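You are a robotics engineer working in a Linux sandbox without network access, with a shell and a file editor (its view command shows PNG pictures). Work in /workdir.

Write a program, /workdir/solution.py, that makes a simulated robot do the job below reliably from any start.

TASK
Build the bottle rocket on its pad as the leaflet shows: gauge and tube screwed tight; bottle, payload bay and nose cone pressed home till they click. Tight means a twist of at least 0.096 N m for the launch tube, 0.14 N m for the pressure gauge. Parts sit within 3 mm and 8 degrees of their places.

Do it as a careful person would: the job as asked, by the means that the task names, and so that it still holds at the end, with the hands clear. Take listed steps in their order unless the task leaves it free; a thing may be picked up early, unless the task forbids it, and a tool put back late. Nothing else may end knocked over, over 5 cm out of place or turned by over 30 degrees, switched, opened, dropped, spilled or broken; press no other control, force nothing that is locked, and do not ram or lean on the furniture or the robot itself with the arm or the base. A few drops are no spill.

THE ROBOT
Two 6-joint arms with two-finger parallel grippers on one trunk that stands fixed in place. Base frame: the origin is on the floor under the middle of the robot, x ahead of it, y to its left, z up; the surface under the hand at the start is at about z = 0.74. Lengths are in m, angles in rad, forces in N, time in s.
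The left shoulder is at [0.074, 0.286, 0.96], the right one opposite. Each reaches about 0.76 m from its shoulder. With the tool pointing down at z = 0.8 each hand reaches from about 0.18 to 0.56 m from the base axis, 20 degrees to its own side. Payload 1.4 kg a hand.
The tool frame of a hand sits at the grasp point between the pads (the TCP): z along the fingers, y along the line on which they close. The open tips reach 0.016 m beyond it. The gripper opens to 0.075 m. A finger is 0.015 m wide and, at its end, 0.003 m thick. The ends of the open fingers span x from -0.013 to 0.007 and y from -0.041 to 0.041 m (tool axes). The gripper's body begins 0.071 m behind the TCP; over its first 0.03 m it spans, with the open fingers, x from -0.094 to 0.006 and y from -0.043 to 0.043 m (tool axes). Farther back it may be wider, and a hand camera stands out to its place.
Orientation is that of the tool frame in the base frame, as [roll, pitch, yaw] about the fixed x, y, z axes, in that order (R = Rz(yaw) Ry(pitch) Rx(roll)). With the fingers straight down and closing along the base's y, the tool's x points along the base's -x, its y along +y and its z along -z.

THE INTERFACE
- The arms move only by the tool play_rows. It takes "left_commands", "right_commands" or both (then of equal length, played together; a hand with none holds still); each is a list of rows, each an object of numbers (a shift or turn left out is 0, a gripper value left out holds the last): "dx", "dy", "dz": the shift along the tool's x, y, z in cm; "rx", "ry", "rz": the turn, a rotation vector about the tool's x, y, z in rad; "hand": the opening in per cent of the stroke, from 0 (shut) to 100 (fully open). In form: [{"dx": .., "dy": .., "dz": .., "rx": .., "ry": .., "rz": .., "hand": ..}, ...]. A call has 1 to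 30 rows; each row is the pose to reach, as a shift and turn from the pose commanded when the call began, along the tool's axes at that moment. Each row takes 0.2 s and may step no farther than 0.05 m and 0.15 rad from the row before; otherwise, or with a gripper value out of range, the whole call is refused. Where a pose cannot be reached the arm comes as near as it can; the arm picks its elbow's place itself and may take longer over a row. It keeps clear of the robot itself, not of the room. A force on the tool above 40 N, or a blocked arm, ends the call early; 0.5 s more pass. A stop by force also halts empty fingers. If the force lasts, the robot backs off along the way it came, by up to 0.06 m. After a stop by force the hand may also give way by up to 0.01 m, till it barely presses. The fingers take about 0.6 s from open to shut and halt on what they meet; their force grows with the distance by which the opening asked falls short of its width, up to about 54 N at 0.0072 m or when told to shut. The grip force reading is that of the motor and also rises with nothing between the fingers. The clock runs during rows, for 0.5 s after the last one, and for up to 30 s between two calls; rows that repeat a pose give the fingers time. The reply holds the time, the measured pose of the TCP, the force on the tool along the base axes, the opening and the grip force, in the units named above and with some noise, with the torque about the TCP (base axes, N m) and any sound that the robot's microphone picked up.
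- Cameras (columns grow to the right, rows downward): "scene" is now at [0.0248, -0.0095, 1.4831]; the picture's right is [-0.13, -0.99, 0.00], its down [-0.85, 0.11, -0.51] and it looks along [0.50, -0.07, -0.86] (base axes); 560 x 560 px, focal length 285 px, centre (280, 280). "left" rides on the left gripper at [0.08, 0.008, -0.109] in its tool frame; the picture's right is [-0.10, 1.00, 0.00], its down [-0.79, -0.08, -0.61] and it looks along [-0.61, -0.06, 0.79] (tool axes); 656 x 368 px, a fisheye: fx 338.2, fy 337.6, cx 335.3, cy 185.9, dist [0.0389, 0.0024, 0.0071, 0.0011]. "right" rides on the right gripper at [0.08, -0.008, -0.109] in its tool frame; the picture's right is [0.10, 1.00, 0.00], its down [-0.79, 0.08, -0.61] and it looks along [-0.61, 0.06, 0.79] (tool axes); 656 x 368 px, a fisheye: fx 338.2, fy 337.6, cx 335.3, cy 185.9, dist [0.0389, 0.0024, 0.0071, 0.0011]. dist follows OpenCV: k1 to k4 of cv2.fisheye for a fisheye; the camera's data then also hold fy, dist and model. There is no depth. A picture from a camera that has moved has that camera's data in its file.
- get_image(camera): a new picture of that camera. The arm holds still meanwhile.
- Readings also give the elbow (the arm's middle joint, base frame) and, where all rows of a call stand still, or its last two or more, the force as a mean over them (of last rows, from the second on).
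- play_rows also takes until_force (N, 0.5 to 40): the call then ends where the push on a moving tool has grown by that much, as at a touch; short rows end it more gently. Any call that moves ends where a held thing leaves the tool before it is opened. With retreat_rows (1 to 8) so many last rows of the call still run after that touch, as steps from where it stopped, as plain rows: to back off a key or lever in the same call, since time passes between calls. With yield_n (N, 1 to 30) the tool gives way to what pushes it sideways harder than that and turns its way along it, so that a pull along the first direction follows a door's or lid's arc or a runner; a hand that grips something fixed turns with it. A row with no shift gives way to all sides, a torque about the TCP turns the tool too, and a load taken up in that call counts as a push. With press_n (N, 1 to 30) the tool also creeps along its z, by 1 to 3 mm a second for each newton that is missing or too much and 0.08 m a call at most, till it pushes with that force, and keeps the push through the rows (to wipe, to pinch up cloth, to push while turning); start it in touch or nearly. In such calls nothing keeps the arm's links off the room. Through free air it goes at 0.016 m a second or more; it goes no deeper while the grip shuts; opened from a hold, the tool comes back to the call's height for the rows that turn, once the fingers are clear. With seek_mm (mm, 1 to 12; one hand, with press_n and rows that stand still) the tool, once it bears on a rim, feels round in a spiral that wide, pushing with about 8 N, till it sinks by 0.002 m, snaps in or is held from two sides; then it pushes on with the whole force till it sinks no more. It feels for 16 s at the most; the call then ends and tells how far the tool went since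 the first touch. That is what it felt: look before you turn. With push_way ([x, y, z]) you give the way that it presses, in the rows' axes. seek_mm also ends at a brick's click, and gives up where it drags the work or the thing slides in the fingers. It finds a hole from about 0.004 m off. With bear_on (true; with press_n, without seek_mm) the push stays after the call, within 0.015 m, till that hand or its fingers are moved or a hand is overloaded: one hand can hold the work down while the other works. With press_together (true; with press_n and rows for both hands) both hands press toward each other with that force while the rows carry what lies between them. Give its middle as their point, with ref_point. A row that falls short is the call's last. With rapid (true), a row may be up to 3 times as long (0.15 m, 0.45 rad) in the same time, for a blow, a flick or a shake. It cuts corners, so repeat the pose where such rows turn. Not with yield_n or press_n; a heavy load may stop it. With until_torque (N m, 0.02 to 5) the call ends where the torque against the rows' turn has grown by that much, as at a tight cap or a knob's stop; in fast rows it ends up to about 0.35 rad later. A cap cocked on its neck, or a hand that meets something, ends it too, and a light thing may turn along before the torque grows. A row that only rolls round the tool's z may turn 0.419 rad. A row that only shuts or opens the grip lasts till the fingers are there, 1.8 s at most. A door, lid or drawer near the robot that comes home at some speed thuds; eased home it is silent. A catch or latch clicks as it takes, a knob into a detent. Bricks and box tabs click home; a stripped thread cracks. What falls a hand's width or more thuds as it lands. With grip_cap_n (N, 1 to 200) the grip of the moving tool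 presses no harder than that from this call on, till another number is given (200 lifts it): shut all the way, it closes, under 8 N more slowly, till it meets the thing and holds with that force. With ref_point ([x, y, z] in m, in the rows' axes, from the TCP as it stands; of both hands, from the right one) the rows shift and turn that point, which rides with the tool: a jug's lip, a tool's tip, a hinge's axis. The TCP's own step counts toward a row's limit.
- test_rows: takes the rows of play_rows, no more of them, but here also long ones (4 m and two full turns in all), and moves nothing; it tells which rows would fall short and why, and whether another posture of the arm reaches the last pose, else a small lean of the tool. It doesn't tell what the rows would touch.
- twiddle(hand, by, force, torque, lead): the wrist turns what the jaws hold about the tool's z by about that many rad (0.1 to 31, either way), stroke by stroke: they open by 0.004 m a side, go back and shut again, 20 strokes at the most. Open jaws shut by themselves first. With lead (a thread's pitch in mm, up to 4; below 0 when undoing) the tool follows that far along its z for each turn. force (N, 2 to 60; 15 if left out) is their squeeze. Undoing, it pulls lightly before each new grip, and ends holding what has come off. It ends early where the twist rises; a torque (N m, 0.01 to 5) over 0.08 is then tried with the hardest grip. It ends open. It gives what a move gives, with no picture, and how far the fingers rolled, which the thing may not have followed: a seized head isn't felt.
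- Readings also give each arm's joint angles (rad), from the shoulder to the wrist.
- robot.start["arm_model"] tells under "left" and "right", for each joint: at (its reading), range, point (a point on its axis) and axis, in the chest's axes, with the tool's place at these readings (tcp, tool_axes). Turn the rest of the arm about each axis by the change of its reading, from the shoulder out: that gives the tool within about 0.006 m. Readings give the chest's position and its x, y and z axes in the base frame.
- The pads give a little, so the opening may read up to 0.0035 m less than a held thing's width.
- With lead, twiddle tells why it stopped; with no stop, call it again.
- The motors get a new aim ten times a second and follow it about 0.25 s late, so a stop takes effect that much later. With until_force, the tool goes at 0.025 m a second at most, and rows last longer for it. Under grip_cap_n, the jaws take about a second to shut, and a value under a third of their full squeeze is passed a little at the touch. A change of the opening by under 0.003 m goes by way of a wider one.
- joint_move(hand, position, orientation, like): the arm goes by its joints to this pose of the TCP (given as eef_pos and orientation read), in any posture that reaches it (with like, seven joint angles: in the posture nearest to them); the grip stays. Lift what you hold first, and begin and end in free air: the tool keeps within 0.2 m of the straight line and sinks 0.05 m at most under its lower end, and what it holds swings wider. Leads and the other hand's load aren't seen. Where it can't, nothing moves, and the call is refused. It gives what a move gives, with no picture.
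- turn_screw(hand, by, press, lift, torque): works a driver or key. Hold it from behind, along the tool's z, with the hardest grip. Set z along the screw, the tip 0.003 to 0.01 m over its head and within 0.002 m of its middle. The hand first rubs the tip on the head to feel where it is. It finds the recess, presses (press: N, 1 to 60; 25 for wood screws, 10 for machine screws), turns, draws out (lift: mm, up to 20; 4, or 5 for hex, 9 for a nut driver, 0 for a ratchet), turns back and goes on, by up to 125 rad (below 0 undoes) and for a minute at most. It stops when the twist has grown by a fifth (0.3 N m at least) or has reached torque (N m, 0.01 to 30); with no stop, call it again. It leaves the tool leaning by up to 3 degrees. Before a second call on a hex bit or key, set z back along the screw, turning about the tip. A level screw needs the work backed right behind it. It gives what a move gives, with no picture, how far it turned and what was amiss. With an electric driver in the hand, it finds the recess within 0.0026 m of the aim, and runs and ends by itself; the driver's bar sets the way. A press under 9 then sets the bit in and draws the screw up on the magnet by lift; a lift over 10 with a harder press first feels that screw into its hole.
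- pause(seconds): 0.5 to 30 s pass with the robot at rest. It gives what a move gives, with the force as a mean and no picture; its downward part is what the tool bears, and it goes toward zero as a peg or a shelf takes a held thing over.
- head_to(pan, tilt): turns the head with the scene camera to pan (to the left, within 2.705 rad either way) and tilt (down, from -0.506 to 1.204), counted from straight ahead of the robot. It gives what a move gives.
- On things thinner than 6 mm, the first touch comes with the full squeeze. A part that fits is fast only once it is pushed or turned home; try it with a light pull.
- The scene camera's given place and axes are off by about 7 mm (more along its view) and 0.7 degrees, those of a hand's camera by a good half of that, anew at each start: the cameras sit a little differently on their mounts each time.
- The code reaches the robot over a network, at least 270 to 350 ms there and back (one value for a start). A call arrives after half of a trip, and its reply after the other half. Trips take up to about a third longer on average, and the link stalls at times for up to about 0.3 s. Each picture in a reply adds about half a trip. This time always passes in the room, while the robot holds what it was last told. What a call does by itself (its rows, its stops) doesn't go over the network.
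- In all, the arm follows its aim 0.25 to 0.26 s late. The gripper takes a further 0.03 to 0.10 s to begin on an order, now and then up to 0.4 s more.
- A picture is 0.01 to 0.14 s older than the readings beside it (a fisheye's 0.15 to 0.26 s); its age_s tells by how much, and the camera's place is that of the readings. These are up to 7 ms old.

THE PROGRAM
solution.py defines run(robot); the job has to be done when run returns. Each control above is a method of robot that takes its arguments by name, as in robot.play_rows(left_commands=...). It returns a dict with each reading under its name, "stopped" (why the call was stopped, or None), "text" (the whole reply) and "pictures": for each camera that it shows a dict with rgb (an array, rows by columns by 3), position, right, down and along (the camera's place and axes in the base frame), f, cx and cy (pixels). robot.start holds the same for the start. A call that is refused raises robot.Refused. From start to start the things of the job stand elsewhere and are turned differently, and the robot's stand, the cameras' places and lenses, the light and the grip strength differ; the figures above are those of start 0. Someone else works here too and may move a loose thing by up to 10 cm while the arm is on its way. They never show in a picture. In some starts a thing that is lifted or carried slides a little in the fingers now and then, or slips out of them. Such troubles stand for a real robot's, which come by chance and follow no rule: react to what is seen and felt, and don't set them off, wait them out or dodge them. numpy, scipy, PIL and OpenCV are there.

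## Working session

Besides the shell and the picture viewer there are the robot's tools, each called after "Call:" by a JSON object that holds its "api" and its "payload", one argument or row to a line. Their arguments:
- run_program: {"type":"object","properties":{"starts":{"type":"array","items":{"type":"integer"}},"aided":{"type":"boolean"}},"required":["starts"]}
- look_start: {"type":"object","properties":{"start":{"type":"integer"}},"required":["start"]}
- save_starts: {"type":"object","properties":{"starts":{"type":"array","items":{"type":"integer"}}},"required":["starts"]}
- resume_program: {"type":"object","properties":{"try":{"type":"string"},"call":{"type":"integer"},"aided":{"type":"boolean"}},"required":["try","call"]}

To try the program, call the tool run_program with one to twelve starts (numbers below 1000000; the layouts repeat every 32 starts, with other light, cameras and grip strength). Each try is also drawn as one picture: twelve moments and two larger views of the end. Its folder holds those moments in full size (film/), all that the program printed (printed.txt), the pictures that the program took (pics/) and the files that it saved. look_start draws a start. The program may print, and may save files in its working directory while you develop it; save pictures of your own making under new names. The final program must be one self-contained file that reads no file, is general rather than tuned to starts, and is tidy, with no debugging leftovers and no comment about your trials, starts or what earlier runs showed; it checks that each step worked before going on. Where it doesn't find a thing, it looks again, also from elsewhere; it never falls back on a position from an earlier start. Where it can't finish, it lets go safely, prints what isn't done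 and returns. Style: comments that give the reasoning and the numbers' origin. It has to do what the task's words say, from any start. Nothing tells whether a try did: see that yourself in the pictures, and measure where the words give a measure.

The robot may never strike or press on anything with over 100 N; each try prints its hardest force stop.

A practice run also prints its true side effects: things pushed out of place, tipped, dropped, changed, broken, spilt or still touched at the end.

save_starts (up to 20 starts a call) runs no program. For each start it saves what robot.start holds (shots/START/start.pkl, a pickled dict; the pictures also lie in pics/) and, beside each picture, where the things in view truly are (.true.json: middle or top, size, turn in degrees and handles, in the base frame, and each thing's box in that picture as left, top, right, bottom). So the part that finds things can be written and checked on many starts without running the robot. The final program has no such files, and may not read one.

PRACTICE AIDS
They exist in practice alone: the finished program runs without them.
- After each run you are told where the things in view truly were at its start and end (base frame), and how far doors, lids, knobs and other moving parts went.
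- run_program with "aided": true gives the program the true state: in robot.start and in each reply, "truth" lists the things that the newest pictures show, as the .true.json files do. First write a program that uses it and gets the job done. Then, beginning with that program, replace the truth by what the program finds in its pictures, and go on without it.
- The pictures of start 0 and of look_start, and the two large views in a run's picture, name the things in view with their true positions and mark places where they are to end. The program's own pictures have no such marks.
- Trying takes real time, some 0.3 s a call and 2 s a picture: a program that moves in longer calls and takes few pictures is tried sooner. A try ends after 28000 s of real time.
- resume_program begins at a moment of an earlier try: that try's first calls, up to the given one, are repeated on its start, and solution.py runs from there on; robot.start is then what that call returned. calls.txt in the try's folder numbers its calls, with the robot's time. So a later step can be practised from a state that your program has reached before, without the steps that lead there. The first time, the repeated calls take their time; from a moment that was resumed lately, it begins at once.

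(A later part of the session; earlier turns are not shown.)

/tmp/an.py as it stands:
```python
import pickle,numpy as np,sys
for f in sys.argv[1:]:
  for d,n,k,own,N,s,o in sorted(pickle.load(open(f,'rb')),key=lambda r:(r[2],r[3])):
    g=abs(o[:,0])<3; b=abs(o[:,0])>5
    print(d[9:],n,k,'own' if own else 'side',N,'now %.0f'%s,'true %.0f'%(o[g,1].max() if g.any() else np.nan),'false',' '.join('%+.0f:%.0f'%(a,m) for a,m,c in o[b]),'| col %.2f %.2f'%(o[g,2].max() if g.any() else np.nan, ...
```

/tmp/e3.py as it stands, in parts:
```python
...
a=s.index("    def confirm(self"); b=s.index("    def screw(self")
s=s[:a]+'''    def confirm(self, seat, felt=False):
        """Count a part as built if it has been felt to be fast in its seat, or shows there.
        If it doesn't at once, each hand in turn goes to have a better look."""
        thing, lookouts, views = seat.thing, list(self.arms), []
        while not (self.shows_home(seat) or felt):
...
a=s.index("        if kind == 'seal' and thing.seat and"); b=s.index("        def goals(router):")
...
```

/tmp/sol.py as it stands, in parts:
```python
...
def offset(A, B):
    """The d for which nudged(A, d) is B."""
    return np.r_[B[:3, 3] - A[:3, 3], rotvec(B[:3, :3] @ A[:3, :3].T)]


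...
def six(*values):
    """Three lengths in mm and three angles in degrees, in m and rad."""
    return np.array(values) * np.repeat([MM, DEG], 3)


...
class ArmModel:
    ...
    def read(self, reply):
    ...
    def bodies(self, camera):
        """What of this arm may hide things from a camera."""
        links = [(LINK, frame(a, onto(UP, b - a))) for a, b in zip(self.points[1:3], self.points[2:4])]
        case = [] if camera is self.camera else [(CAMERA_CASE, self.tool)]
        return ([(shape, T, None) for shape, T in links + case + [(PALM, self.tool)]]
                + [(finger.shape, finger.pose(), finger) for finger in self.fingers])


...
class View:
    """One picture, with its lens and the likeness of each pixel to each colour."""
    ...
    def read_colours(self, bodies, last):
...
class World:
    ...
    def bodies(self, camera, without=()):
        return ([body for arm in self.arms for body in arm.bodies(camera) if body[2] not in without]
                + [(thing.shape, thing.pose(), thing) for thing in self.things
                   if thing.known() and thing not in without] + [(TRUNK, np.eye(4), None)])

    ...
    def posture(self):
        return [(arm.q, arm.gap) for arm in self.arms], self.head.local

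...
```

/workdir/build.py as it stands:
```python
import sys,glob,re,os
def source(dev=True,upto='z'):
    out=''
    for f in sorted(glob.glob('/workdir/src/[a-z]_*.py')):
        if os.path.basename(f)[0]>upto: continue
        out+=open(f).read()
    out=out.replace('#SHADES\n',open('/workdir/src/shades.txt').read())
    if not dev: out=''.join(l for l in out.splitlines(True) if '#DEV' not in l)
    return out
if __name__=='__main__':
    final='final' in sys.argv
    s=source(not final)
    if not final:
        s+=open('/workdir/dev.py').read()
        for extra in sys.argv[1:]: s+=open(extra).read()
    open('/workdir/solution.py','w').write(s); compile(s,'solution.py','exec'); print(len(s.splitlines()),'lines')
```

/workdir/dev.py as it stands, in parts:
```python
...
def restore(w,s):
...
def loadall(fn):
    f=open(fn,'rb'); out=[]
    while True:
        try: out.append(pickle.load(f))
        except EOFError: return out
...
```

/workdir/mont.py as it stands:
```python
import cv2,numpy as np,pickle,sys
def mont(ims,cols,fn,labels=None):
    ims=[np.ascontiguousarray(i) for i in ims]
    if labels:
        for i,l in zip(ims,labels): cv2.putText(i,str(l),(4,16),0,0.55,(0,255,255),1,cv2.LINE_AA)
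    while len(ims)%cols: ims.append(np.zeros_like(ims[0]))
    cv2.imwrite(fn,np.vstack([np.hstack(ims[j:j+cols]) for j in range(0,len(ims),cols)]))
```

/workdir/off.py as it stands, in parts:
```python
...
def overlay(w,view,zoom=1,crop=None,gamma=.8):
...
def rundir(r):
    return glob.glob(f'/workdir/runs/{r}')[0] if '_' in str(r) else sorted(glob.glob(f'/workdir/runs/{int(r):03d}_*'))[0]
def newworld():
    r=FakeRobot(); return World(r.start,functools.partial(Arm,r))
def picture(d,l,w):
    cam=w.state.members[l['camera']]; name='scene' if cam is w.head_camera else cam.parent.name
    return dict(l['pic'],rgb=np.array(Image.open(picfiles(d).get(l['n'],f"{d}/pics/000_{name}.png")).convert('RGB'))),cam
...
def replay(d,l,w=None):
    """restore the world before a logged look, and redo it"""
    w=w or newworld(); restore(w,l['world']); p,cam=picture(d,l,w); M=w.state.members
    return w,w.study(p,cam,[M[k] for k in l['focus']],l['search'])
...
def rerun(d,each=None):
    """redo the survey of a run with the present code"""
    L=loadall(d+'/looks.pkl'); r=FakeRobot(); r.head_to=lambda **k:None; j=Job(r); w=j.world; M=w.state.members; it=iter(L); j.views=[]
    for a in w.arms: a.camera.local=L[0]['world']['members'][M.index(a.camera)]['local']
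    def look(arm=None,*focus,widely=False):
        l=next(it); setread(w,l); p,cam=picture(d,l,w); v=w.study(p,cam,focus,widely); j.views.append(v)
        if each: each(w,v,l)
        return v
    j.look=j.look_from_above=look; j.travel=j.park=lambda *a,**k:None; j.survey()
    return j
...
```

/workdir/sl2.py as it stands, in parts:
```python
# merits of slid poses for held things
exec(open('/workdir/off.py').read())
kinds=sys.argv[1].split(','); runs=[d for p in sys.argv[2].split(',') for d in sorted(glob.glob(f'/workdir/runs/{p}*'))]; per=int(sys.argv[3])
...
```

```bash
cd /workdir && python3 /tmp/an.py /tmp/m2.pkl | cut -c1-130
```

```text
128 724 ballast side 55 now 12 true 17 false +9:0 -5:8 +16:0 -10:3 +23:0 | col 0.47 0.36
129 868 ballast side 104 now 24 true 25 false -8:3 +15:0 -12:6 +22:0 | col 0.24 0.22
155 716 ballast side 87 now 26 true 30 false +16:0 -13:-2 +23:0 | col 0.44 0.19
157 1024 ballast side 87 now 13 true 20 false +9:0 -15:8 +16:0 -20:5 +23:0 | col 0.30 0.29
128 717 ballast own 281 now 85 true 89 false -5:-12 +7:-0 -21:0 +21:0 | col 0.78 0.69
128 719 ballast own 272 now 79 true 78 false -6:-4 +15:0 -20:0 +22:0 | col 0.49 0.40
128 723 ballast own 260 now 57 true 59 false -6:8 +8:-2 -14:-7 +22:0 | col 0.41 0.31
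129 861 ballast own 152 now 31 true 37 false -11:6 +11:10 -21:12 +21:5 | col 0.69 0.71
129 863 ballast own 141 now 34 true 38 false -12:11 +10:16 -22:16 +18:3 | col 0.67 0.71
129 867 ballast own 134 now 35 true 36 false +6:33 -11:12 +12:8 -22:14 +18:7 | col 0.67 0.85
155 709 ballast own 294 now 70 true 73 false +8:35 -14:-3 +14:-7 | col 0.81 0.60
155 711 ballast own 295 now 75 true 74 false +9:32 -12:0 +15:-8 | col 0.83 0.66
155 715 ballast own 292 now 70 true 68 false -6:16 +8:24 -12:-1 +15:-10 | col 0.80 0.80
156 41 ballast own 210 now 34 true 52 false -12:14 +10:12 -22:12 +18:-7 | col 0.75 0.72
156 43 ballast own 206 now 44 true 56 false -9:12 +11:6 -21:3 +21:4 | col 0.77 0.80
156 939 ballast own 322 now 67 true 74 false -7:12 +7:10 -14:-4 +14:-5 | col 0.81 0.84
156 941 ballast own 312 now 66 true 64 false +8:14 -13:4 +15:-0 | col 0.69 0.59
157 1017 ballast own 316 now 96 true 92 false -14:-6 +21:0 | col 0.88 0.51
157 1019 ballast own 316 now 67 true 66 false +8:12 -14:-3 +14:-6 | col 0.71 0.64
157 1023 ballast own 313 now 63 true 70 false -7:9 +8:15 -14:-5 +14:-3 | col 0.66 0.61
128 680 bay side 109 now 27 true 13 false +8:0 -7:4 +15:0 -20:4 +22:0 | col 0.26 0.19
129 825 bay side 109 now 22 true 23 false +9:0 -10:3 +16:0 -21:4 +23:0 | col 0.24 0.17
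155 675 bay side 105 now 37 true 40 false -6:5 +7:2 -12:1 +15:-3 -20:8 +22:-7 | col 0.13 0.10
156 900 bay side 117 now 26 true 0 false -5:0 +9:0 -13:1 +16:0 -19:2 +23:0 | col 0.02 0.01
157 975 bay side 106 now 21 true 22 false -6:2 +7:0 -11:-6 +15:-3 -19:3 +24:-7 | col -0.11 -0.13
128 673 bay own 364 now 92 true 110 false -8:17 +8:20 -14:7 +15:5 | col 0.66 0.67
128 675 bay own 363 now 97 true 104 false -7:15 +9:18 -13:8 +16:-0 | col 0.58 0.58
128 679 bay own 365 now 101 true 94 false -6:16 +9:15 -13:7 +18:6 | col 0.52 0.53
129 818 bay own 369 now 99 true 99 false -8:12 +8:15 -15:9 +15:6 | col 0.75 0.80
129 820 bay own 371 now 91 true 75 false -7:11 +8:15 -15:10 +16:-2 | col 0.64 0.70
129 824 bay own 371 now 91 true 64 false -6:12 +9:10 -14:8 +16:-1 | col 0.64 0.66
155 668 bay own 324 now 81 true 75 false -8:6 +6:16 -15:3 +14:13 | col 0.55 0.56
155 670 bay own 323 now 73 true 49 false -8:24 +8:12 -13:8 +13:8 | col 0.55 0.55
155 674 bay own 323 now 73 true 75 false -8:17 +8:15 -13:9 +14:6 | col 0.56 0.49
156 893 bay own 376 now 115 true 126 false -7:23 +8:5 -15:13 +15:-4 | col 0.90 0.93
156 895 bay own 376 now 110 true 83 false -7:19 +10:12 -14:13 +17:9 | col 0.64 0.68
156 899 bay own 375 now 108 true 87 false -7:18 +9:8 -14:16 +18:6 | col 0.60 0.62
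157 968 bay own 194 now 50 true 69 false -13:-3 +10:10 -20:-11 +22:-5 | col 0.21 0.19
157 970 bay own 187 now 47 true 55 false -6:7 +8:6 -12:1 +15:-0 -19:-9 +23:-10 | col 0.15 0.10
157 974 bay own 189 now 51 true 58 false -6:8 +8:8 -12:3 +15:-6 -19:-9 +23:-10 | col 0.13 0.11
128 629 bottle side 136 now 45 true 58 false -7:0 +8:2 -17:26 +22:0 | col 0.90 0.28
129 771 bottle side 132 now 39 true 45 false -14:0 +14:0 -21:0 +21:0 | col 0.40 0.00
155 622 bottle side 144 now 51 true 58 false -7:-0 +17:16 -20:0 +22:0 | col 0.94 0.26
156 852 bottle side 131 now 49 true 57 false -14:0 +14:0 -21:0 +21:0 | col 0.55 0.10
157 920 bottle side 150 now 35 true 57 false -7:1 +15:0 -20:0 +18:29 | col 0.97 0.34
128 622 bottle own 118 now 49 true 51 false -15:34 +8:1 -19:0 +23:0 | col 0.94 0.23
128 624 bottle own 120 now 50 true 49 false -12:6 +6:-0 -21:0 +21:0 | col 0.96 0.36
128 628 bottle own 121 now 53 true 52 false -12:6 +6:1 -17:36 +22:0 | col 0.95 0.33
129 764 bottle own 119 now 46 true 58 false -8:9 +7:2 -20:39 +17:30 | col 0.94 0.76
129 766 bottle own 119 now 55 true 63 false -6:14 -22:0 +17:29 | col 0.95 0.85
129 770 bottle own 119 now 55 true 61 false -6:12 +8:3 -21:0 +18:28 | col 0.93 0.91
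155 615 bottle own 113 now 43 true 44 false -11:2 +7:-1 -21:0 +21:0 | col 0.90 0.39
155 617 bottle own 114 now 44 true 44 false -9:-2 +8:-3 -20:0 +22:0 | col 0.96 0.50
155 621 bottle own 114 now 44 true 43 false -9:-2 +7:-2 -20:0 +22:0 | col 0.95 0.50
156 845 bottle own 136 now 49 true 59 false -5:58 -21:36 +15:34 | col 0.93 0.88
156 847 bottle own 134 now 50 true 60 false -21:38 +17:33 | col 0.94 0.38
156 851 bottle own 135 now 52 true 63 false -21:38 +16:36 | col 0.94 0.36
157 913 bottle own 117 now 24 true 45 false -8:-4 +14:0 -21:0 +21:0 | col 0.95 0.61
157 915 bottle own 118 now 30 true 47 false -7:-3 +9:-1 -20:0 +22:0 | col 0.79 0.43
157 919 bottle own 119 now 35 true 46 false -8:-5 +9:-1 -20:0 +22:0 | col 0.80 0.36
128 353 can side 152 now 44 true 46 false -7:18 +9:23 -13:14 +16:15 | col 0.96 0.81
129 504 can side 99 now 22 true 25 false -7:12 -15:15 +15:8 | col 0.73 0.72
155 361 can side 160 now 56 true 62 false -8:31 +9:29 -13:25 +15:23 | col 0.86 0.73
156 581 can side 171 now 46 true 60 false -6:32 +9:31 -12:26 +18:23 | col 0.90 0.80
157 545 can side 143 now 31 true 36 false -7:18 +10:18 -13:11 +16:12 | col 0.81 0.72
128 344 can own 176 now 48 true 49 false -7:4 +9:5 -16:-2 +16:1 | col 1.00 1.00
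128 346 can own 177 now 55 true 55 false +11:7 -13:-0 +17:6 | col 0.98 0.79
128 352 can own 176 now 45 true 46 false -6:9 +10:5 -14:-1 +17:3 | col 0.98 0.99
129 495 can own 178 now 56 true 57 false -7:4 +9:6 -15:3 +17:1 | col 0.99 0.99
129 497 can own 176 now 54 true 55 false -6:6 +10:6 -15:2 +17:2 | col 0.98 0.99
129 503 can own 177 now 55 true 55 false -7:8 +9:6 -15:2 +16:4 | col 0.98 1.00
155 352 can own 172 now 51 true 52 false -5:7 +9:4 -14:-2 +17:-1 | col 0.88 0.87
155 354 can own 171 now 47 true 48 false -6:1 +11:4 -14:-4 +18:0 | col 0.99 1.00
155 360 can own 170 now 46 true 46 false -6:5 +10:4 -15:-2 +16:3 | col 0.99 1.00
156 572 can own 161 now 23 true 37 false -8:18 +10:3 -15:6 +17:2 | col 0.99 0.98
156 574 can own 166 now 25 true 28 false +6:15 -7:10 +11:8 -14:5 +18:4 | col 0.95 0.97
156 580 can own 161 now 25 true 27 false +7:14 +12:4 -14:6 +19:2 | col 0.94 0.85
157 536 can own 173 now 14 true 15 false -8:2 +9:10 -15:2 +16:8 | col 0.93 0.90
157 538 can own 171 now 17 true 17 false +5:18 -6:3 +11:10 -14:-0 +17:8 | col 0.86 0.90
157 544 can own 170 now 18 true 19 false +5:17 -7:3 +10:10 -13:2 +17:10 | col 0.82 0.84
128 801 chute side 71 now 24 true 0 false -6:0 +8:0 +15:0 -20:0 +22:0 | col 0.00 0.22
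129 948 chute side 152 now 62 true 64 false +15:0 -20:0 +22:0 | col 0.69 0.06
155 751 chute side 100 now 42 true 47 false -20:0 +22:0 | col 0.73 -0.20
156 980 chute side 92 now 25 true 0 false -6:0 +8:0 -13:0 +15:0 -20:0 +22:0 | col 0.00 0.00
157 1060 chute side 106 now 41 true 44 false +15:0 -11:14 +22:0 | col 0.59 0.07
128 794 chute own 268 now 102 true 112 false -5:24 +6:29 -15:5 +21:0 | col 0.88 0.86
128 796 chute own 259 now 107 true 115 false -6:19 +6:28 -15:9 +21:0 | col 0.91 0.85
128 800 chute own 263 now 108 true 118 false +6:37 -14:13 +22:0 | col 0.92 0.78
129 941 chute own 128 now 33 true 32 false -7:15 +12:14 -17:8 +18:7 | col 0.88 0.80
129 943 chute own 126 now 34 true 34 false -7:16 +12:19 -17:10 +19:6 | col 0.88 0.90
129 947 chute own 125 now 37 true 37 false -7:18 +12:16 -17:10 +19:7 | col 0.90 0.91
155 744 chute own 226 now 65 true 75 false +15:0 -20:0 +22:0 | col 0.75 -0.15
155 746 chute own 227 now 44 true 50 false -6:-4 +15:0 -20:0 +22:0 | col 0.70 0.41
155 750 chute own 225 now 49 true 53 false -5:-5 +15:0 -20:0 +22:0 | col 0.69 0.46
156 973 chute own 130 now 53 true 54 false -6:13 +12:2 -18:3 +20:7 | col 0.99 0.96
156 975 chute own 121 now 43 true 44 false +13:20 -18:4 +20:9 | col 0.92 0.86
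156 979 chute own 116 now 40 true 42 false -11:10 +13:15 -17:6 +21:9 | col 0.94 0.94
157 1053 chute own 258 now 54 true 77 false -6:-9 -21:0 +21:0 | col 0.59 0.40
157 1055 chute own 259 now 55 true 66 false -12:0 +16:0 -19:0 +23:0 | col 0.18 -0.14
157 1059 chute own 252 now 47 true 53 false -12:0 +16:0 -19:0 +23:0 | col 0.22 -0.08
128 313 collar side 182 now 83 true 92 false +7:31 -12:16 +22:0 | col 0.89 0.86
129 463 collar side 233 now 84 true 85 false -6:39 -14:12 +13:20 | col 0.80 0.82
155 319 collar side 188 now 88 true 94 false -6:31 +7:24 -14:12 +15:13 | col 0.84 0.80
156 537 collar side 179 now 71 true 79 false +14:0 -13:19 +21:0 | col 0.75 0.35
157 504 collar side 186 now 63 true 80 false -5:18 +8:20 -13:8 +16:14 | col 0.79 0.68
128 303 collar own 392 now 145 true 148 false -6:23 +7:37 -15:-5 +14:18 | col 0.96 0.95
128 305 collar own 396 now 137 true 138 false -7:21 +6:43 -15:-2 +14:9 | col 0.99 0.98
128 312 collar own 363 now 129 true 129 false -6:25 +6:44 -14:0 +13:15 | col 0.95 0.95
129 453 collar own 386 now 138 true 146 false -6:22 +9:32 -12:-6 +16:10 | col 0.88 0.83
129 455 collar own 378 now 117 true 115 false -7:23 +9:28 -12:-3 +15:5 | col 0.82 0.78
129 462 collar own 354 now 110 true 122 false -7:27 +7:29 -14:-2 +14:7 | col 0.90 0.88
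155 309 collar own 220 now 78 true 90 false -6:14 +7:20 -13:7 +15:6 | col 0.98 0.75
155 311 collar own 219 now 69 true 83 false +8:15 -11:13 +23:0 | col 0.74 0.53
155 318 collar own 213 now 63 true 74 false -6:23 +6:16 -13:11 +14:9 | col 0.89 0.70
156 527 collar own 301 now 121 true 125 false +13:29 -17:27 +19:24 | col 0.80 0.58
156 529 collar own 293 now 110 true 114 false +13:26 -15:31 +20:23 | col 0.67 0.57
156 536 collar own 272 now 106 true 112 false -6:49 +15:36 -17:30 +21:0 | col 0.57 0.59
157 494 collar own 391 now 86 true 105 false -6:10 +8:26 -15:-8 +15:7 | col 0.80 0.81
157 496 collar own 378 now 87 true 99 false +5:70 +10:26 -13:-2 +17:10 | col 0.77 0.69
157 503 collar own 356 now 99 true 106 false +9:31 -13:-2 +16:2 | col 0.86 0.71
128 388 fin side 178 now 92 true 102 false -6:76 +10:81 -14:67 +18:54 | col 0.92 0.80
129 545 fin side 159 now 77 true 77 false +7:24 -12:23 +15:18 | col 0.96 0.88
155 401 fin side 177 now 44 true 49 false -9:14 +8:18 -16:12 +16:12 | col 0.83 0.82
156 620 fin side 170 now 69 true 77 false +8:36 -12:29 +15:32 | col 0.83 0.75
157 582 fin side 161 now 60 true 73 false +8:28 -10:21 +16:23 | col 0.91 0.87
128 381 fin own 97 now 41 true 44 false +5:31 -9:17 +8:22 -16:8 +19:8 | col 0.88 0.92
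128 383 fin own 91 now 38 true 40 false +5:35 -7:13 +9:20 -17:4 +20:6 | col 0.94 0.92
128 387 fin own 93 now 36 true 37 false -9:12 +10:14 -16:4 +20:4 | col 0.92 0.91
129 538 fin own 220 now 140 true 144 false -6:101 +6:105 -13:87 +14:84 | col 0.97 0.86
129 540 fin own 214 now 129 true 131 false -5:88 +7:106 -12:79 +15:79 | col 0.99 0.87
129 544 fin own 210 now 126 true 131 false -5:92 +7:110 -13:77 +14:74 | col 0.99 0.89
155 394 fin own 160 now 59 true 60 false -5:41 +7:39 -13:22 +16:23 | col 0.83 0.80
155 396 fin own 158 now 73 true 75 false +7:43 -11:33 +15:19 | col 0.88 0.85
155 400 fin own 154 now 71 true 71 false -5:56 +7:56 -12:34 +13:28 | col 0.87 0.87
156 613 fin own 108 now 44 true 45 false -6:29 +7:35 -13:21 +16:33 | col 0.94 0.91
156 615 fin own 103 now 53 true 48 false -6:22 +7:32 -14:6 +16:30 | col 0.97 0.94
156 619 fin own 99 now 49 true 51 false -5:22 +8:43 -13:17 +16:36 | col 0.97 0.93
157 575 fin own 85 now 35 true 34 false -9:13 +9:29 -15:9 +21:14 | col 0.81 0.82
157 577 fin own 88 now 35 true 33 false +5:31 -9:15 +10:27 -15:10 +21:14 | col 0.83 0.83
157 581 fin own 89 now 34 true 31 false +6:32 -8:14 +9:21 -14:9 +20:14 | col 0.74 0.74
128 51 gauge side 73 now 24 true 24 false -14:0 +6:-0 -21:0 +21:0 | col 0.25 0.20
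129 63 gauge side 75 now 35 true 40 false -14:0 +14:0 -21:0 +21:0 | col 0.57 0.00
155 51 gauge side 67 now 26 true 29 false +7:0 +14:0 -21:0 +21:0 | col 0.58 0.00
156 77 gauge side 69 now -2 true 0 false -12:0 -19:0 +9:0 -26:0 +16:0 | col 0.00 0.00
157 63 gauge side 110 now 27 true nan false -10:0 +18:0 -17:0 +25:0 | col nan -0.17
128 44 gauge own 158 now 37 true 44 false -5:-5 -21:0 +21:0 | col 0.61 0.49
128 46 gauge own 158 now 31 true 40 false -8:-7 -24:0 +18:0 | col 0.53 0.40
128 50 gauge own 158 now 32 true 32 false -6:-7 +6:-4 -21:0 +21:0 | col 0.48 0.42
129 56 gauge own 293 now 100 true 104 false -8:39 +5:36 -16:-1 +21:0 | col 0.71 0.75
129 58 gauge own 293 now 99 true 101 false -7:37 +6:30 -15:-3 +22:0 | col 0.70 0.73
129 62 gauge own 293 now 95 true 95 false -7:30 +6:26 -16:-3 +22:0 | col 0.70 0.71
155 44 gauge own 154 now 55 true 64 false -6:-8 +6:-1 -20:0 +22:0 | col 0.64 0.55
155 46 gauge own 156 now 69 true 71 false +6:-3 -21:0 +21:0 | col 0.62 0.43
155 50 gauge own 158 now 71 true 71 false +6:-2 -21:0 +21:0 | col 0.62 0.46
156 70 gauge own 166 now 46 true 44 false -14:0 +6:5 -21:0 +21:0 | col 0.77 0.75
156 72 gauge own 166 now 46 true 62 false -5:48 -18:0 -25:0 +17:0 | col 0.51 0.50
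156 76 gauge own 166 now 47 true 60 false -5:48 -19:0 -26:0 +16:0 | col 0.56 0.54
157 56 gauge own 233 now 76 true 76 false -8:31 +13:0 -22:0 +20:0 | col 0.40 0.44
157 58 gauge own 237 now 50 true 51 false -7:10 +13:0 -22:0 +20:0 | col 0.30 0.29
157 62 gauge own 236 now 43 true 45 false -6:7 +14:0 -21:0 +21:0 | col 0.31 0.29
128 837 nose side 121 now 44 true 44 false -11:7 +15:3 | col 0.98 0.75
129 982 nose side 114 now 40 true 43 false +6:17 -10:21 +17:6 | col 0.98 0.95
155 788 nose side 135 now 47 true 51 false -5:25 +6:20 -10:18 +17:6 | col 0.99 0.96
156 1016 nose side 108 now 36 true 42 false -6:16 -10:20 +17:5 | col 0.92 0.90
157 1098 nose side 121 now 32 true 40 false -6:11 -9:7 +16:3 | col 0.97 0.91
128 829 nose own 216 now 89 true 94 false +9:30 -10:7 +17:23 | col 0.93 0.90
128 831 nose own 218 now 89 true 97 false +5:45 -11:8 +15:26 | col 0.95 0.92
128 836 nose own 214 now 77 true 91 false -6:4 +6:31 -12:19 +13:28 | col 0.95 0.93
129 974 nose own 224 now 81 true 80 false -6:3 +8:31 -12:10 +15:27 | col 0.98 0.97
129 976 nose own 225 now 85 true 96 false -5:8 +7:24 -12:7 +14:22 | col 0.97 0.95
129 981 nose own 216 now 66 true 83 false -6:14 +8:22 -11:6 +15:15 | col 0.97 0.95
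155 780 nose own 225 now 81 true 105 false -7:15 +6:30 -14:12 +15:17 | col 0.88 0.86
155 782 nose own 229 now 104 true 105 false -5:20 +7:30 -12:13 +16:18 | col 0.97 0.94
155 787 nose own 228 now 94 true 93 false +7:32 -13:18 +15:20 | col 0.96 0.92
156 1008 nose own 215 now 63 true 106 false -8:14 +8:33 -12:-6 +14:30 | col 0.98 0.93
156 1010 nose own 217 now 71 true 96 false -7:6 +8:33 -12:-4 +15:31 | col 0.98 0.96
156 1015 nose own 208 now 65 true 92 false -5:-0 +9:30 -11:7 +15:30 | col 0.97 0.95
157 1090 nose own 212 now 68 true 97 false +6:28 -12:1 +15:23 | col 0.97 0.93
157 1092 nose own 213 now 78 true 102 false +8:31 -12:4 +15:26 | col 0.96 0.92
157 1097 nose own 215 now 69 true 86 false -5:9 +8:28 -12:10 +16:20 | col 0.95 0.93
128 272 seal side 65 now 31 true 31 false +8:0 -13:0 +15:0 -20:0 +22:0 | col 0.75 0.00
129 277 seal side 77 now 27 true 31 false -5:6 +15:0 -20:0 +22:0 | col 0.72 0.28
155 273 seal side 65 now 26 true 29 false +8:0 -13:0 +15:0 -20:0 +22:0 | col 0.88 0.00
156 306 seal side 80 now 31 true 32 false -6:11 +15:0 -20:0 +22:0 | col 0.83 0.24
157 274 seal side 59 now 12 true 20 false +8:0 +15:0 -20:0 +22:0 | col 0.59 0.00
128 265 seal own 213 now 64 true 91 false +5:6 -21:0 +21:0 | col 0.90 0.71
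128 267 seal own 207 now 58 true 84 false +6:3 -20:0 +22:0 | col 0.85 0.67
128 271 seal own 205 now 57 true 80 false +6:5 -20:0 +22:0 | col 0.89 0.67
129 270 seal own 218 now 41 true 69 false -6:11 +16:0 -19:0 +23:0 | col 0.73 0.43
129 272 seal own 217 now 68 true 83 false -7:3 +5:9 -22:0 +20:0 | col 0.66 0.61
129 276 seal own 216 now 72 true 88 false -5:40 +5:9 -22:0 +20:0 | col 0.68 0.61
155 266 seal own 176 now 40 true 50 false -8:6 +6:2 -21:0 +21:0 | col 0.79 0.49
155 268 seal own 176 now 43 true 43 false -7:6 +7:1 -20:0 +22:0 | col 0.76 0.46
155 272 seal own 178 now 47 true 43 false -7:12 +7:0 -20:0 +22:0 | col 0.74 0.44
156 299 seal own 199 now 36 true 59 false +16:-2 -20:0 +21:-0 | col 0.76 0.28
156 301 seal own 219 now 66 true 69 false +6:9 -20:0 +22:0 | col 0.76 0.54
156 305 seal own 212 now 67 true 74 false +6:14 -20:0 +22:0 | col 0.77 0.54
157 267 seal own 191 now 32 true 33 false -13:0 +7:1 -20:0 +22:0 | col 0.78 0.39
157 269 seal own 189 now 30 true 32 false -12:0 +16:0 -19:0 +23:0 | col 0.58 -0.35
157 273 seal own 187 now 26 true 25 false +16:0 -19:0 +23:0 | col 0.51 -0.38
```

```bash
cd /workdir && export OMP_NUM_THREADS=1 OPENBLAS_NUM_THREADS=1; python3 - <<'E'
exec(open('/workdir/off.py').read())
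ims=[]
for r,n in (('058_start174',38),('058_start174',43),('058_start174',45),('058_start174',55),('058_start167',50),('058_start171',50)):
    d=rundir(r); l=[l for l in loadall(d+'/looks.pkl') if l['n']==n][0]; w,v=replay(d,l)
    ims.append(overlay(w,v,1,gamma=.7))
cv2.imwrite('v/a.png',np.vstack([np.hstack(ims[k:k+2]) for k in (0,2,4)]))
E
grep -h -B1 '=== screw tube' runs/05[78]*/log.txt | grep press | awk '{printf "%s ", $4}'; echo; grep -h -B1 '=== screw gauge' runs/05[78]*/log.txt | grep press | awk '{printf "%s ", $4}'; echo; for f in runs/057*/log.txt; do awk '/=== screw tube/{p=1} p&&/total/{t=$3} /=== seal/{if(p){printf "%s ", t};p=0}' $f; done
```

```text
5.8 5.8 6.7 6.4 5.8 6.4 7.0 5.8 6.5 5.5 6.9 7.3 5.8 6.4 6.1 6.6 6.3 7.0 5.4 6.5 1.3 0.5 3.3 8.0 5.2 
5.0 5.0 4.8 5.0 5.4 5.1 5.6 5.7 5.7 4.1 6.4 7.7 
1.69 1.61 1.72 1.60 1.62 1.85 1.71 1.77 1.81 1.66 1.58 1.71 
```

View /workdir/v/a.png

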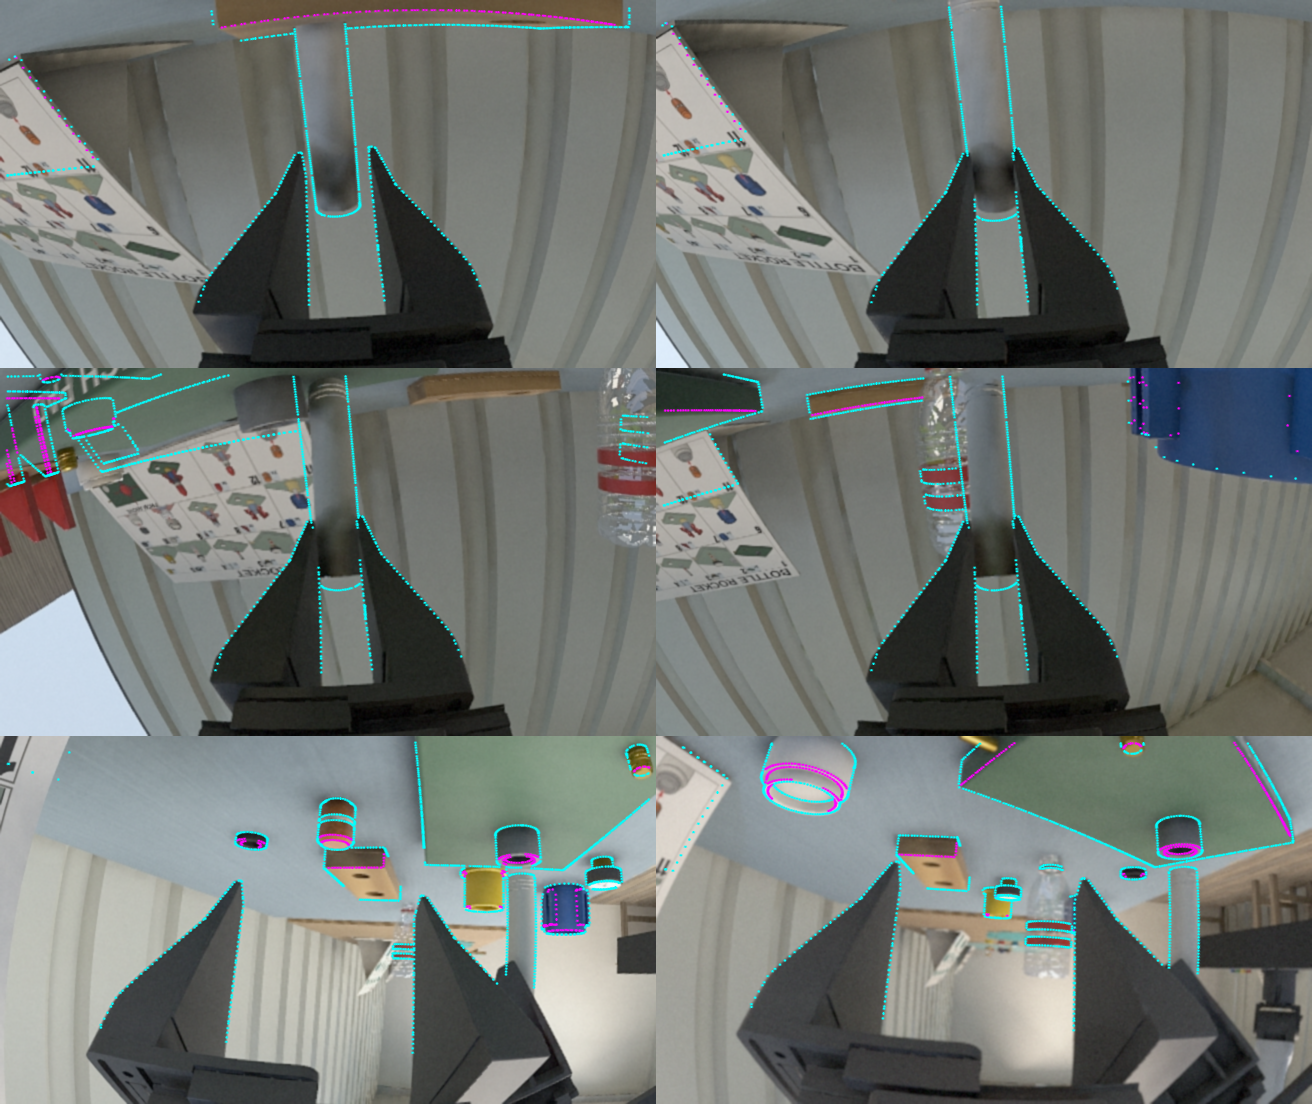

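```bash
cd /workdir && export OMP_NUM_THREADS=1 OPENBLAS_NUM_THREADS=1; sed -n 40,50p runs/058_start174/calls.txt | cut -c1-200; python3 - <<'E'
exec(open('/workdir/off.py').read())
np.set_printoptions(precision=3)
for m in loadall('runs/058_start174/moves.pkl'):
    if 41<=m['n']<=50: print(m['n'],m['arm'],m['rows'],'pos',m['read'][:3,3],'miss',(offset(m['cmd'],m['read'])/six(*[1]*6)).round(1),'q',m['q'].round(2),m['force'],m['stopped'])
for l in loadall('runs/058_start174/looks.pkl'):
    if l['n'] in (43,45,48,50): print(l['n'],{k:(np.round(v,3) if k!='model' else v) for k,v in l['pic'].items() if k in('age_s','position','along')},[ (t['name'],t['centre'],t['tilt']) for t in l['truth'] if 'tube' in t['name'] or 'pad' in t['name']])
E
cat src/h_space.py
```

```text
40 84.2 s play_rows
41 86.4 s play_rows
42 88.0 s play_rows
43 88.3 s get_image
44 91.6 s play_rows
45 91.8 s get_image
46 93.6 s play_rows
47 94.5 s play_rows
48 94.8 s get_image
49 96.6 s play_rows
50 96.9 s get_image
41 left 6 pos [0.749 0.076 0.8  ] miss [-0.1 -0.2 -2.1 -0.1 -0.2  0.1] q [-0.39  1.43  0.65 -0.12  1.22 -0.09] [-0.5 -0.2 -0.2] False
42 left 4 pos [0.746 0.078 0.823] miss [-1.4  0.1 -9.3  0.2  0.5  0.2] q [-0.39  1.37  0.68 -0.07  1.22 -0.09] [ 2.8 -0.9 -1.4] False
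44 left 9 pos [ 0.516 -0.046  0.849] miss [-2.9  3.5 -9.8  1.1  0.9 -0.2] q [-0.82  0.79  1.73 -0.48  0.88 -0.22] [ 2.9 -1.5 -2.7] False
46 left 1 pos [ 0.515 -0.045  0.847] miss [-1.   1.3 -4.9  0.3  0.3 -0.2] q [-0.82  0.78  1.74 -0.48  0.89 -0.21] [-1.3  1.1 -0.7] False
47 left 1 pos [ 0.514 -0.044  0.851] miss [-1.   1.1 -5.2  0.4  0.4  0. ] q [-0.82  0.77  1.74 -0.45  0.89 -0.21] [ 1.4 -0.6 -1.9] False
49 left 1 pos [ 0.518 -0.049  0.859] miss [-1.6 -0.2  0.3  0.1  0.2 -0.3] q [-0.82  0.77  1.74 -0.5   0.88 -0.21] [-2.6  1.7  0.3] False
43 {'position': array([0.615, 0.091, 0.788]), 'along': array([ 0.958, -0.102,  0.269]), 'age_s': np.float64(0.229)} [('launch pad', [0.516, -0.093, 0.761], 0), ('launch tube', [0.74, 0.077, 0.815], 1)]
45 {'position': array([ 0.383, -0.016,  0.808]), 'along': array([ 0.942, -0.198,  0.272]), 'age_s': np.float64(0.231)} [('launch pad', [0.516, -0.093, 0.761], 0), ('launch tube', [0.513, -0.035, 0.814], 25)]
48 {'position': array([ 0.385, -0.017,  0.816]), 'along': array([ 0.941, -0.2  ,  0.272]), 'age_s': np.float64(0.23)} [('launch pad', [0.516, -0.093, 0.761], 0), ('launch tube', [0.528, -0.053, 0.844], 27)]
50 {'position': array([ 0.39 , -0.024,  0.819]), 'along': array([ 0.932, -0.184,  0.313]), 'age_s': np.float64(0.233)} [('launch pad', [0.516, -0.093, 0.761], 0), ('launch tube', [0.533, -0.057, 0.854], 29)]


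# ---------------------------------------------------------------------------
# Keeping clear of things
# ---------------------------------------------------------------------------

ROOMY = 0.035       # clearances are not told apart beyond this
STROKE = 0.075      # the gripper's full opening


def finger_balls():
    """Balls (x, y, z, radius) that fill the finger on the +y side."""
    balls = []
    for z in (13.7, 8, 1, -7, -15, -24, -34, -45, -55):
        front, back, inner, outer, thin = (np.interp(-z, -FINGER[:, 0], c) for c in FINGER.T[1:])
        for share in np.linspace(0, 1, math.ceil((front - back) / (9 - min(z, 0) / 8)) + 1):
            r = (outer + share * (thin - outer) - inner) / 2
            balls.append((front - r + share * (back - front + 2 * r), inner + r, z, r))
    return np.array(balls) * MM


FINGER_BALLS = finger_balls()
# The gripper's body, its motor, the camera and its stalk; all are 4 mm larger than life.
BODY_BALLS = np.array(
    [(x, y, -84, 22) for x in (-78, -56, -32, -10) for y in (-38, -13, 13, 38)]
    + [(-44, 0, z, 42) for z in (-125, -160)] + [(80, y, -110, 19) for y in (-7, 7)]
    + [(x, 0, -128 + x / 5, 12) for x in (5, 25, 45, 62)]) * MM


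def hand_balls(gap, load=np.zeros((0, 4))):
    """The hand's balls and those of its load, for an opening or for each of a stack of openings."""
    balls = np.vstack([BODY_BALLS, load, FINGER_BALLS, FINGER_BALLS * [1, -1, 1, 1]])
    side = np.repeat([0, 0.5, -0.5], [len(BODY_BALLS) + len(load), len(FINGER_BALLS), len(FINGER_BALLS)])
    return balls + np.multiply.outer(gap, np.outer(side, [0, 1, 0, 0]))


def link_balls(points):
    """Balls along the forearm and the wrist."""
    share = np.linspace(0, 1, 6)[:, None]
    line = points[..., 2:3, :] * (1 - share) + points[..., 3:4, :] * share
    line = np.concatenate([line, points[..., 4:5, :]], -2)
    return np.concatenate([line, np.full(line.shape[:-1] + (1,), 0.055)], -1)


def placed(T, balls):
    centres = carry(T, balls[..., :3])
    return np.concatenate([centres, np.broadcast_to(balls[..., 3:], centres.shape[:-1] + (1,))], -1)


def room_between(a, b):
    """The narrowest gap between two sets of balls."""
    return (cdist(a[:, :3], b[:, :3]) - a[:, 3:] - b[:, 3]).min()


class Space:
    """What one arm has to keep clear of."""

    def __init__(self, world, arm, ignore=(), loaded=False, other_arm=True):
        self.arm = arm
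        # The loose bottle stands on its neck and falls at a touch, so it is given a wider berth.
        self.solids = [(inv(t.pose()), t.shape, 0.012 * (t.kind == 'bottle' and not t.parent))
                       for t in world.things if t.known() and not any(t.rides_on(n) for n in (*ignore, arm))]
        self.solids.append((np.eye(4), TRUNK, 0))
        self.load = np.vstack([np.zeros((0, 4))] + [np.pad(carry(t.local, t.shape.skin), ((0, 0), (0, 1)))
                                                    for t in world.things if loaded and t.parent is arm])
        other = world.arms[world.arms[0] is arm]
        self.other = np.vstack([link_balls(other.points), placed(other.tool, BODY_BALLS[::3]),
                                [[*other.tool[:3, 3], 0.05]]]) if other_arm else np.zeros((0, 4))

    def clearance(self, q, gap, grazing=False):
        """How far the arm stays from everything, for each of a stack of joint readings.

        With grazing, the fingertips may come down to the table."""
        points, _, tool = self.arm.chain(q)
        balls = np.concatenate([link_balls(points), placed(tool, hand_balls(gap, self.load))], 1)
        centres, radii = balls[..., :3].reshape(-1, 3), balls[..., 3].ravel()
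        room = centres[:, 2] - radii - TABLE
        if grazing:
            room[(radii < 0.005) & (room > -0.0015)] += 0.01
        room = np.minimum(room, ROOMY)
        for T, shape, berth in self.solids:
            middle, far = carry(inv(T), shape.centre), shape.radius + berth + ROOMY
            near = np.flatnonzero(centres[:, 2] - radii < middle[2] + far)
            near = near[norm(centres[near] - middle) - radii[near] < far]
            if len(near):
                room[near] = np.minimum(room[near], shape.distance(carry(T, centres[near])) - radii[near] - berth)
        room = room.reshape(len(q), -1).min(1)
        # The robot's own guard against meeting itself takes the gripper's body to be 12 mm larger still.
        body = placed(tool, BODY_BALLS).reshape(-1, 4)
        room = np.minimum(room, (TRUNK.distance(body[:, :3]) - body[:, 3] - 0.012).reshape(len(q), -1).min(1))
        coarse = balls[:, ::3]
        if len(self.other):
            apart = norm(coarse[:, :, None, :3] - self.other[:, :3]) - self.other[:, 3] - 0.02
            room = np.minimum(room, (apart.min(2) - coarse[..., 3]).min(1))
        # The arm's own foot is a column 0.05 m in radius under its shoulder.
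        camera = carry(tool, BODY_BALLS[18, :3]) - shoulder(self.arm.side)
        return np.minimum(room, np.where(camera[:, 2] < 0.08, norm(camera[:, :2]) - 0.07, ROOMY))

    def sweep(self, a, b):
        """Joint readings from a to b, close enough together for nothing to slip between them."""
        return np.linspace(a, b, 2 + int(self.length(a, b) / 0.008))

    @staticmethod
    def length(a, b):
        """About how far the hand's farthest point goes; the figures are each joint's lever."""
        return norm((a - b) * [0.5, 0.5, 0.4, 0.24, 0.18, 0.12])

    def stops(self, start, goal):
        """Where a path may turn: above and behind both of its ends, and high over the table."""
        arm, poses = self.arm, []
        for q in (start, goal):
            T = arm.chain(q)[2]
            back, home = -T[:3, 2], -level(q[0])
            poses += [shifted(T, way * far) for far in (0.03, 0.07, 0.13, 0.2)
                      for way in (UP, back, unit(UP + home), unit(UP + 3 * home))]
        for bearing in np.linspace(start[0], goal[0], 3):
            poses += [frame(shoulder(arm.side) + out * level(bearing) + up * UP, pointing(bearing, tilt))
                      for out, up, tilt in ((0.3, 0, 0.1), (0.45, 0.03, 0.55), (0.33, 0.17, 0.5),
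                                            (0.48, 0.17, 0.9))]
        stops = arm.solve(np.array(poses))
        return np.vstack([start, goal, stops[slack(stops) > 0.03]])

    def path(self, goal, gap):
        """The shortest way by some stops that keeps clear, as closely spaced joint readings."""
        stops = self.stops(self.arm.q, goal)
        ends, at_ends = self.arm.chain(stops[:2])[2][:, :3, 3], self.clearance(stops[:2], gap)

        def spare(q, wanted):
            """Near its ends a path can't be asked for more room than the ends have."""
            away = norm(self.arm.chain(q)[2][:, None, :3, 3] - ends)
            asked = at_ends - 0.0015 + wanted * 10 * np.maximum(away - 0.05, 0)
            return self.clearance(q, gap) - np.minimum(wanted, asked.min(1))

        for wanted in (0.025, 0.008):
            cost = self.length(stops[:, None], stops) + 0.03
            bad = spare(stops, wanted) < 0
            cost[bad] = cost[:, bad] = 0
            proved = set()
            for _ in range(120):
                _, before = dijkstra(cost, indices=1, return_predecessors=True)
                if before[0] < 0:
                    break
                route = [0]
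                while route[-1] != 1:
                    route.append(before[route[-1]])
                legs = list(zip(route, route[1:]))
                for i, j in legs:
                    if (i, j) not in proved and spare(self.sweep(stops[i], stops[j]), wanted).min() < 0:
                        cost[i, j] = cost[j, i] = 0
                        break
                    proved.add((i, j))
                else:
                    return np.vstack([self.sweep(stops[i], stops[j])[1:] for i, j in legs])
        raise Trouble(f'no clear way for the {self.arm.name} arm')
```

```bash
cd /workdir && export OMP_NUM_THREADS=1 OPENBLAS_NUM_THREADS=1; python3 - <<'E'
exec(open('/workdir/off.py').read())
ims=[]
d=rundir('058_start174'); L={l['n']:l for l in loadall(d+'/looks.pkl')}
for n in (45,48):
    l=L[n]; w=newworld(); restore(w,l['world']); p,cam=picture(d,l,w); v=View(p,cam,w.posture()); v.read_colours(w.bodies(cam),w.table_colours.get(cam))
    ims.append(overlay(w,v,1,gamma=.7)); w,v=replay(d,l); ims.append(overlay(w,v,1,gamma=.7))
cv2.imwrite('v/a.png',np.vstack([np.hstack(ims[k:k+2]) for k in (0,2)]))
E
ls runs/058_start174/pics | head -40 | tr '\n' ' '; cat runs/058_start174/pics/017_left.json | head -c 900
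```

```text
000_left.json 000_left.png 000_right.json 000_right.png 000_scene.json 000_scene.png 005_scene.json 005_scene.png 007_left.json 007_left.png 010_left.json 010_left.png 012_left.json 012_left.png 015_left.json 015_left.png 017_left.json 017_left.png 019_left.json 019_left.png 023_right.json 023_right.png 026_right.json 026_right.png 028_right.json 028_right.png 031_right.json 031_right.png 033_right.json 033_right.png 036_right.json 036_right.png 041_left.json 041_left.png 048_left.json 048_left.png 054_left.json 054_left.png 057_left.json 057_left.png {"position": [0.2789, 0.2168, 1.0905], "right": [-0.0676, 0.9977, -0.0049], "down": [0.8532, 0.0604, 0.5179], "along": [0.517, 0.0309, -0.8554], "f": 338.2, "cx": 335.3, "cy": 185.9, "fy": 337.6, "dist": [0.0389, 0.0024, 0.0071, 0.0011], "model": "fisheye", "age_s": 0.231}
```

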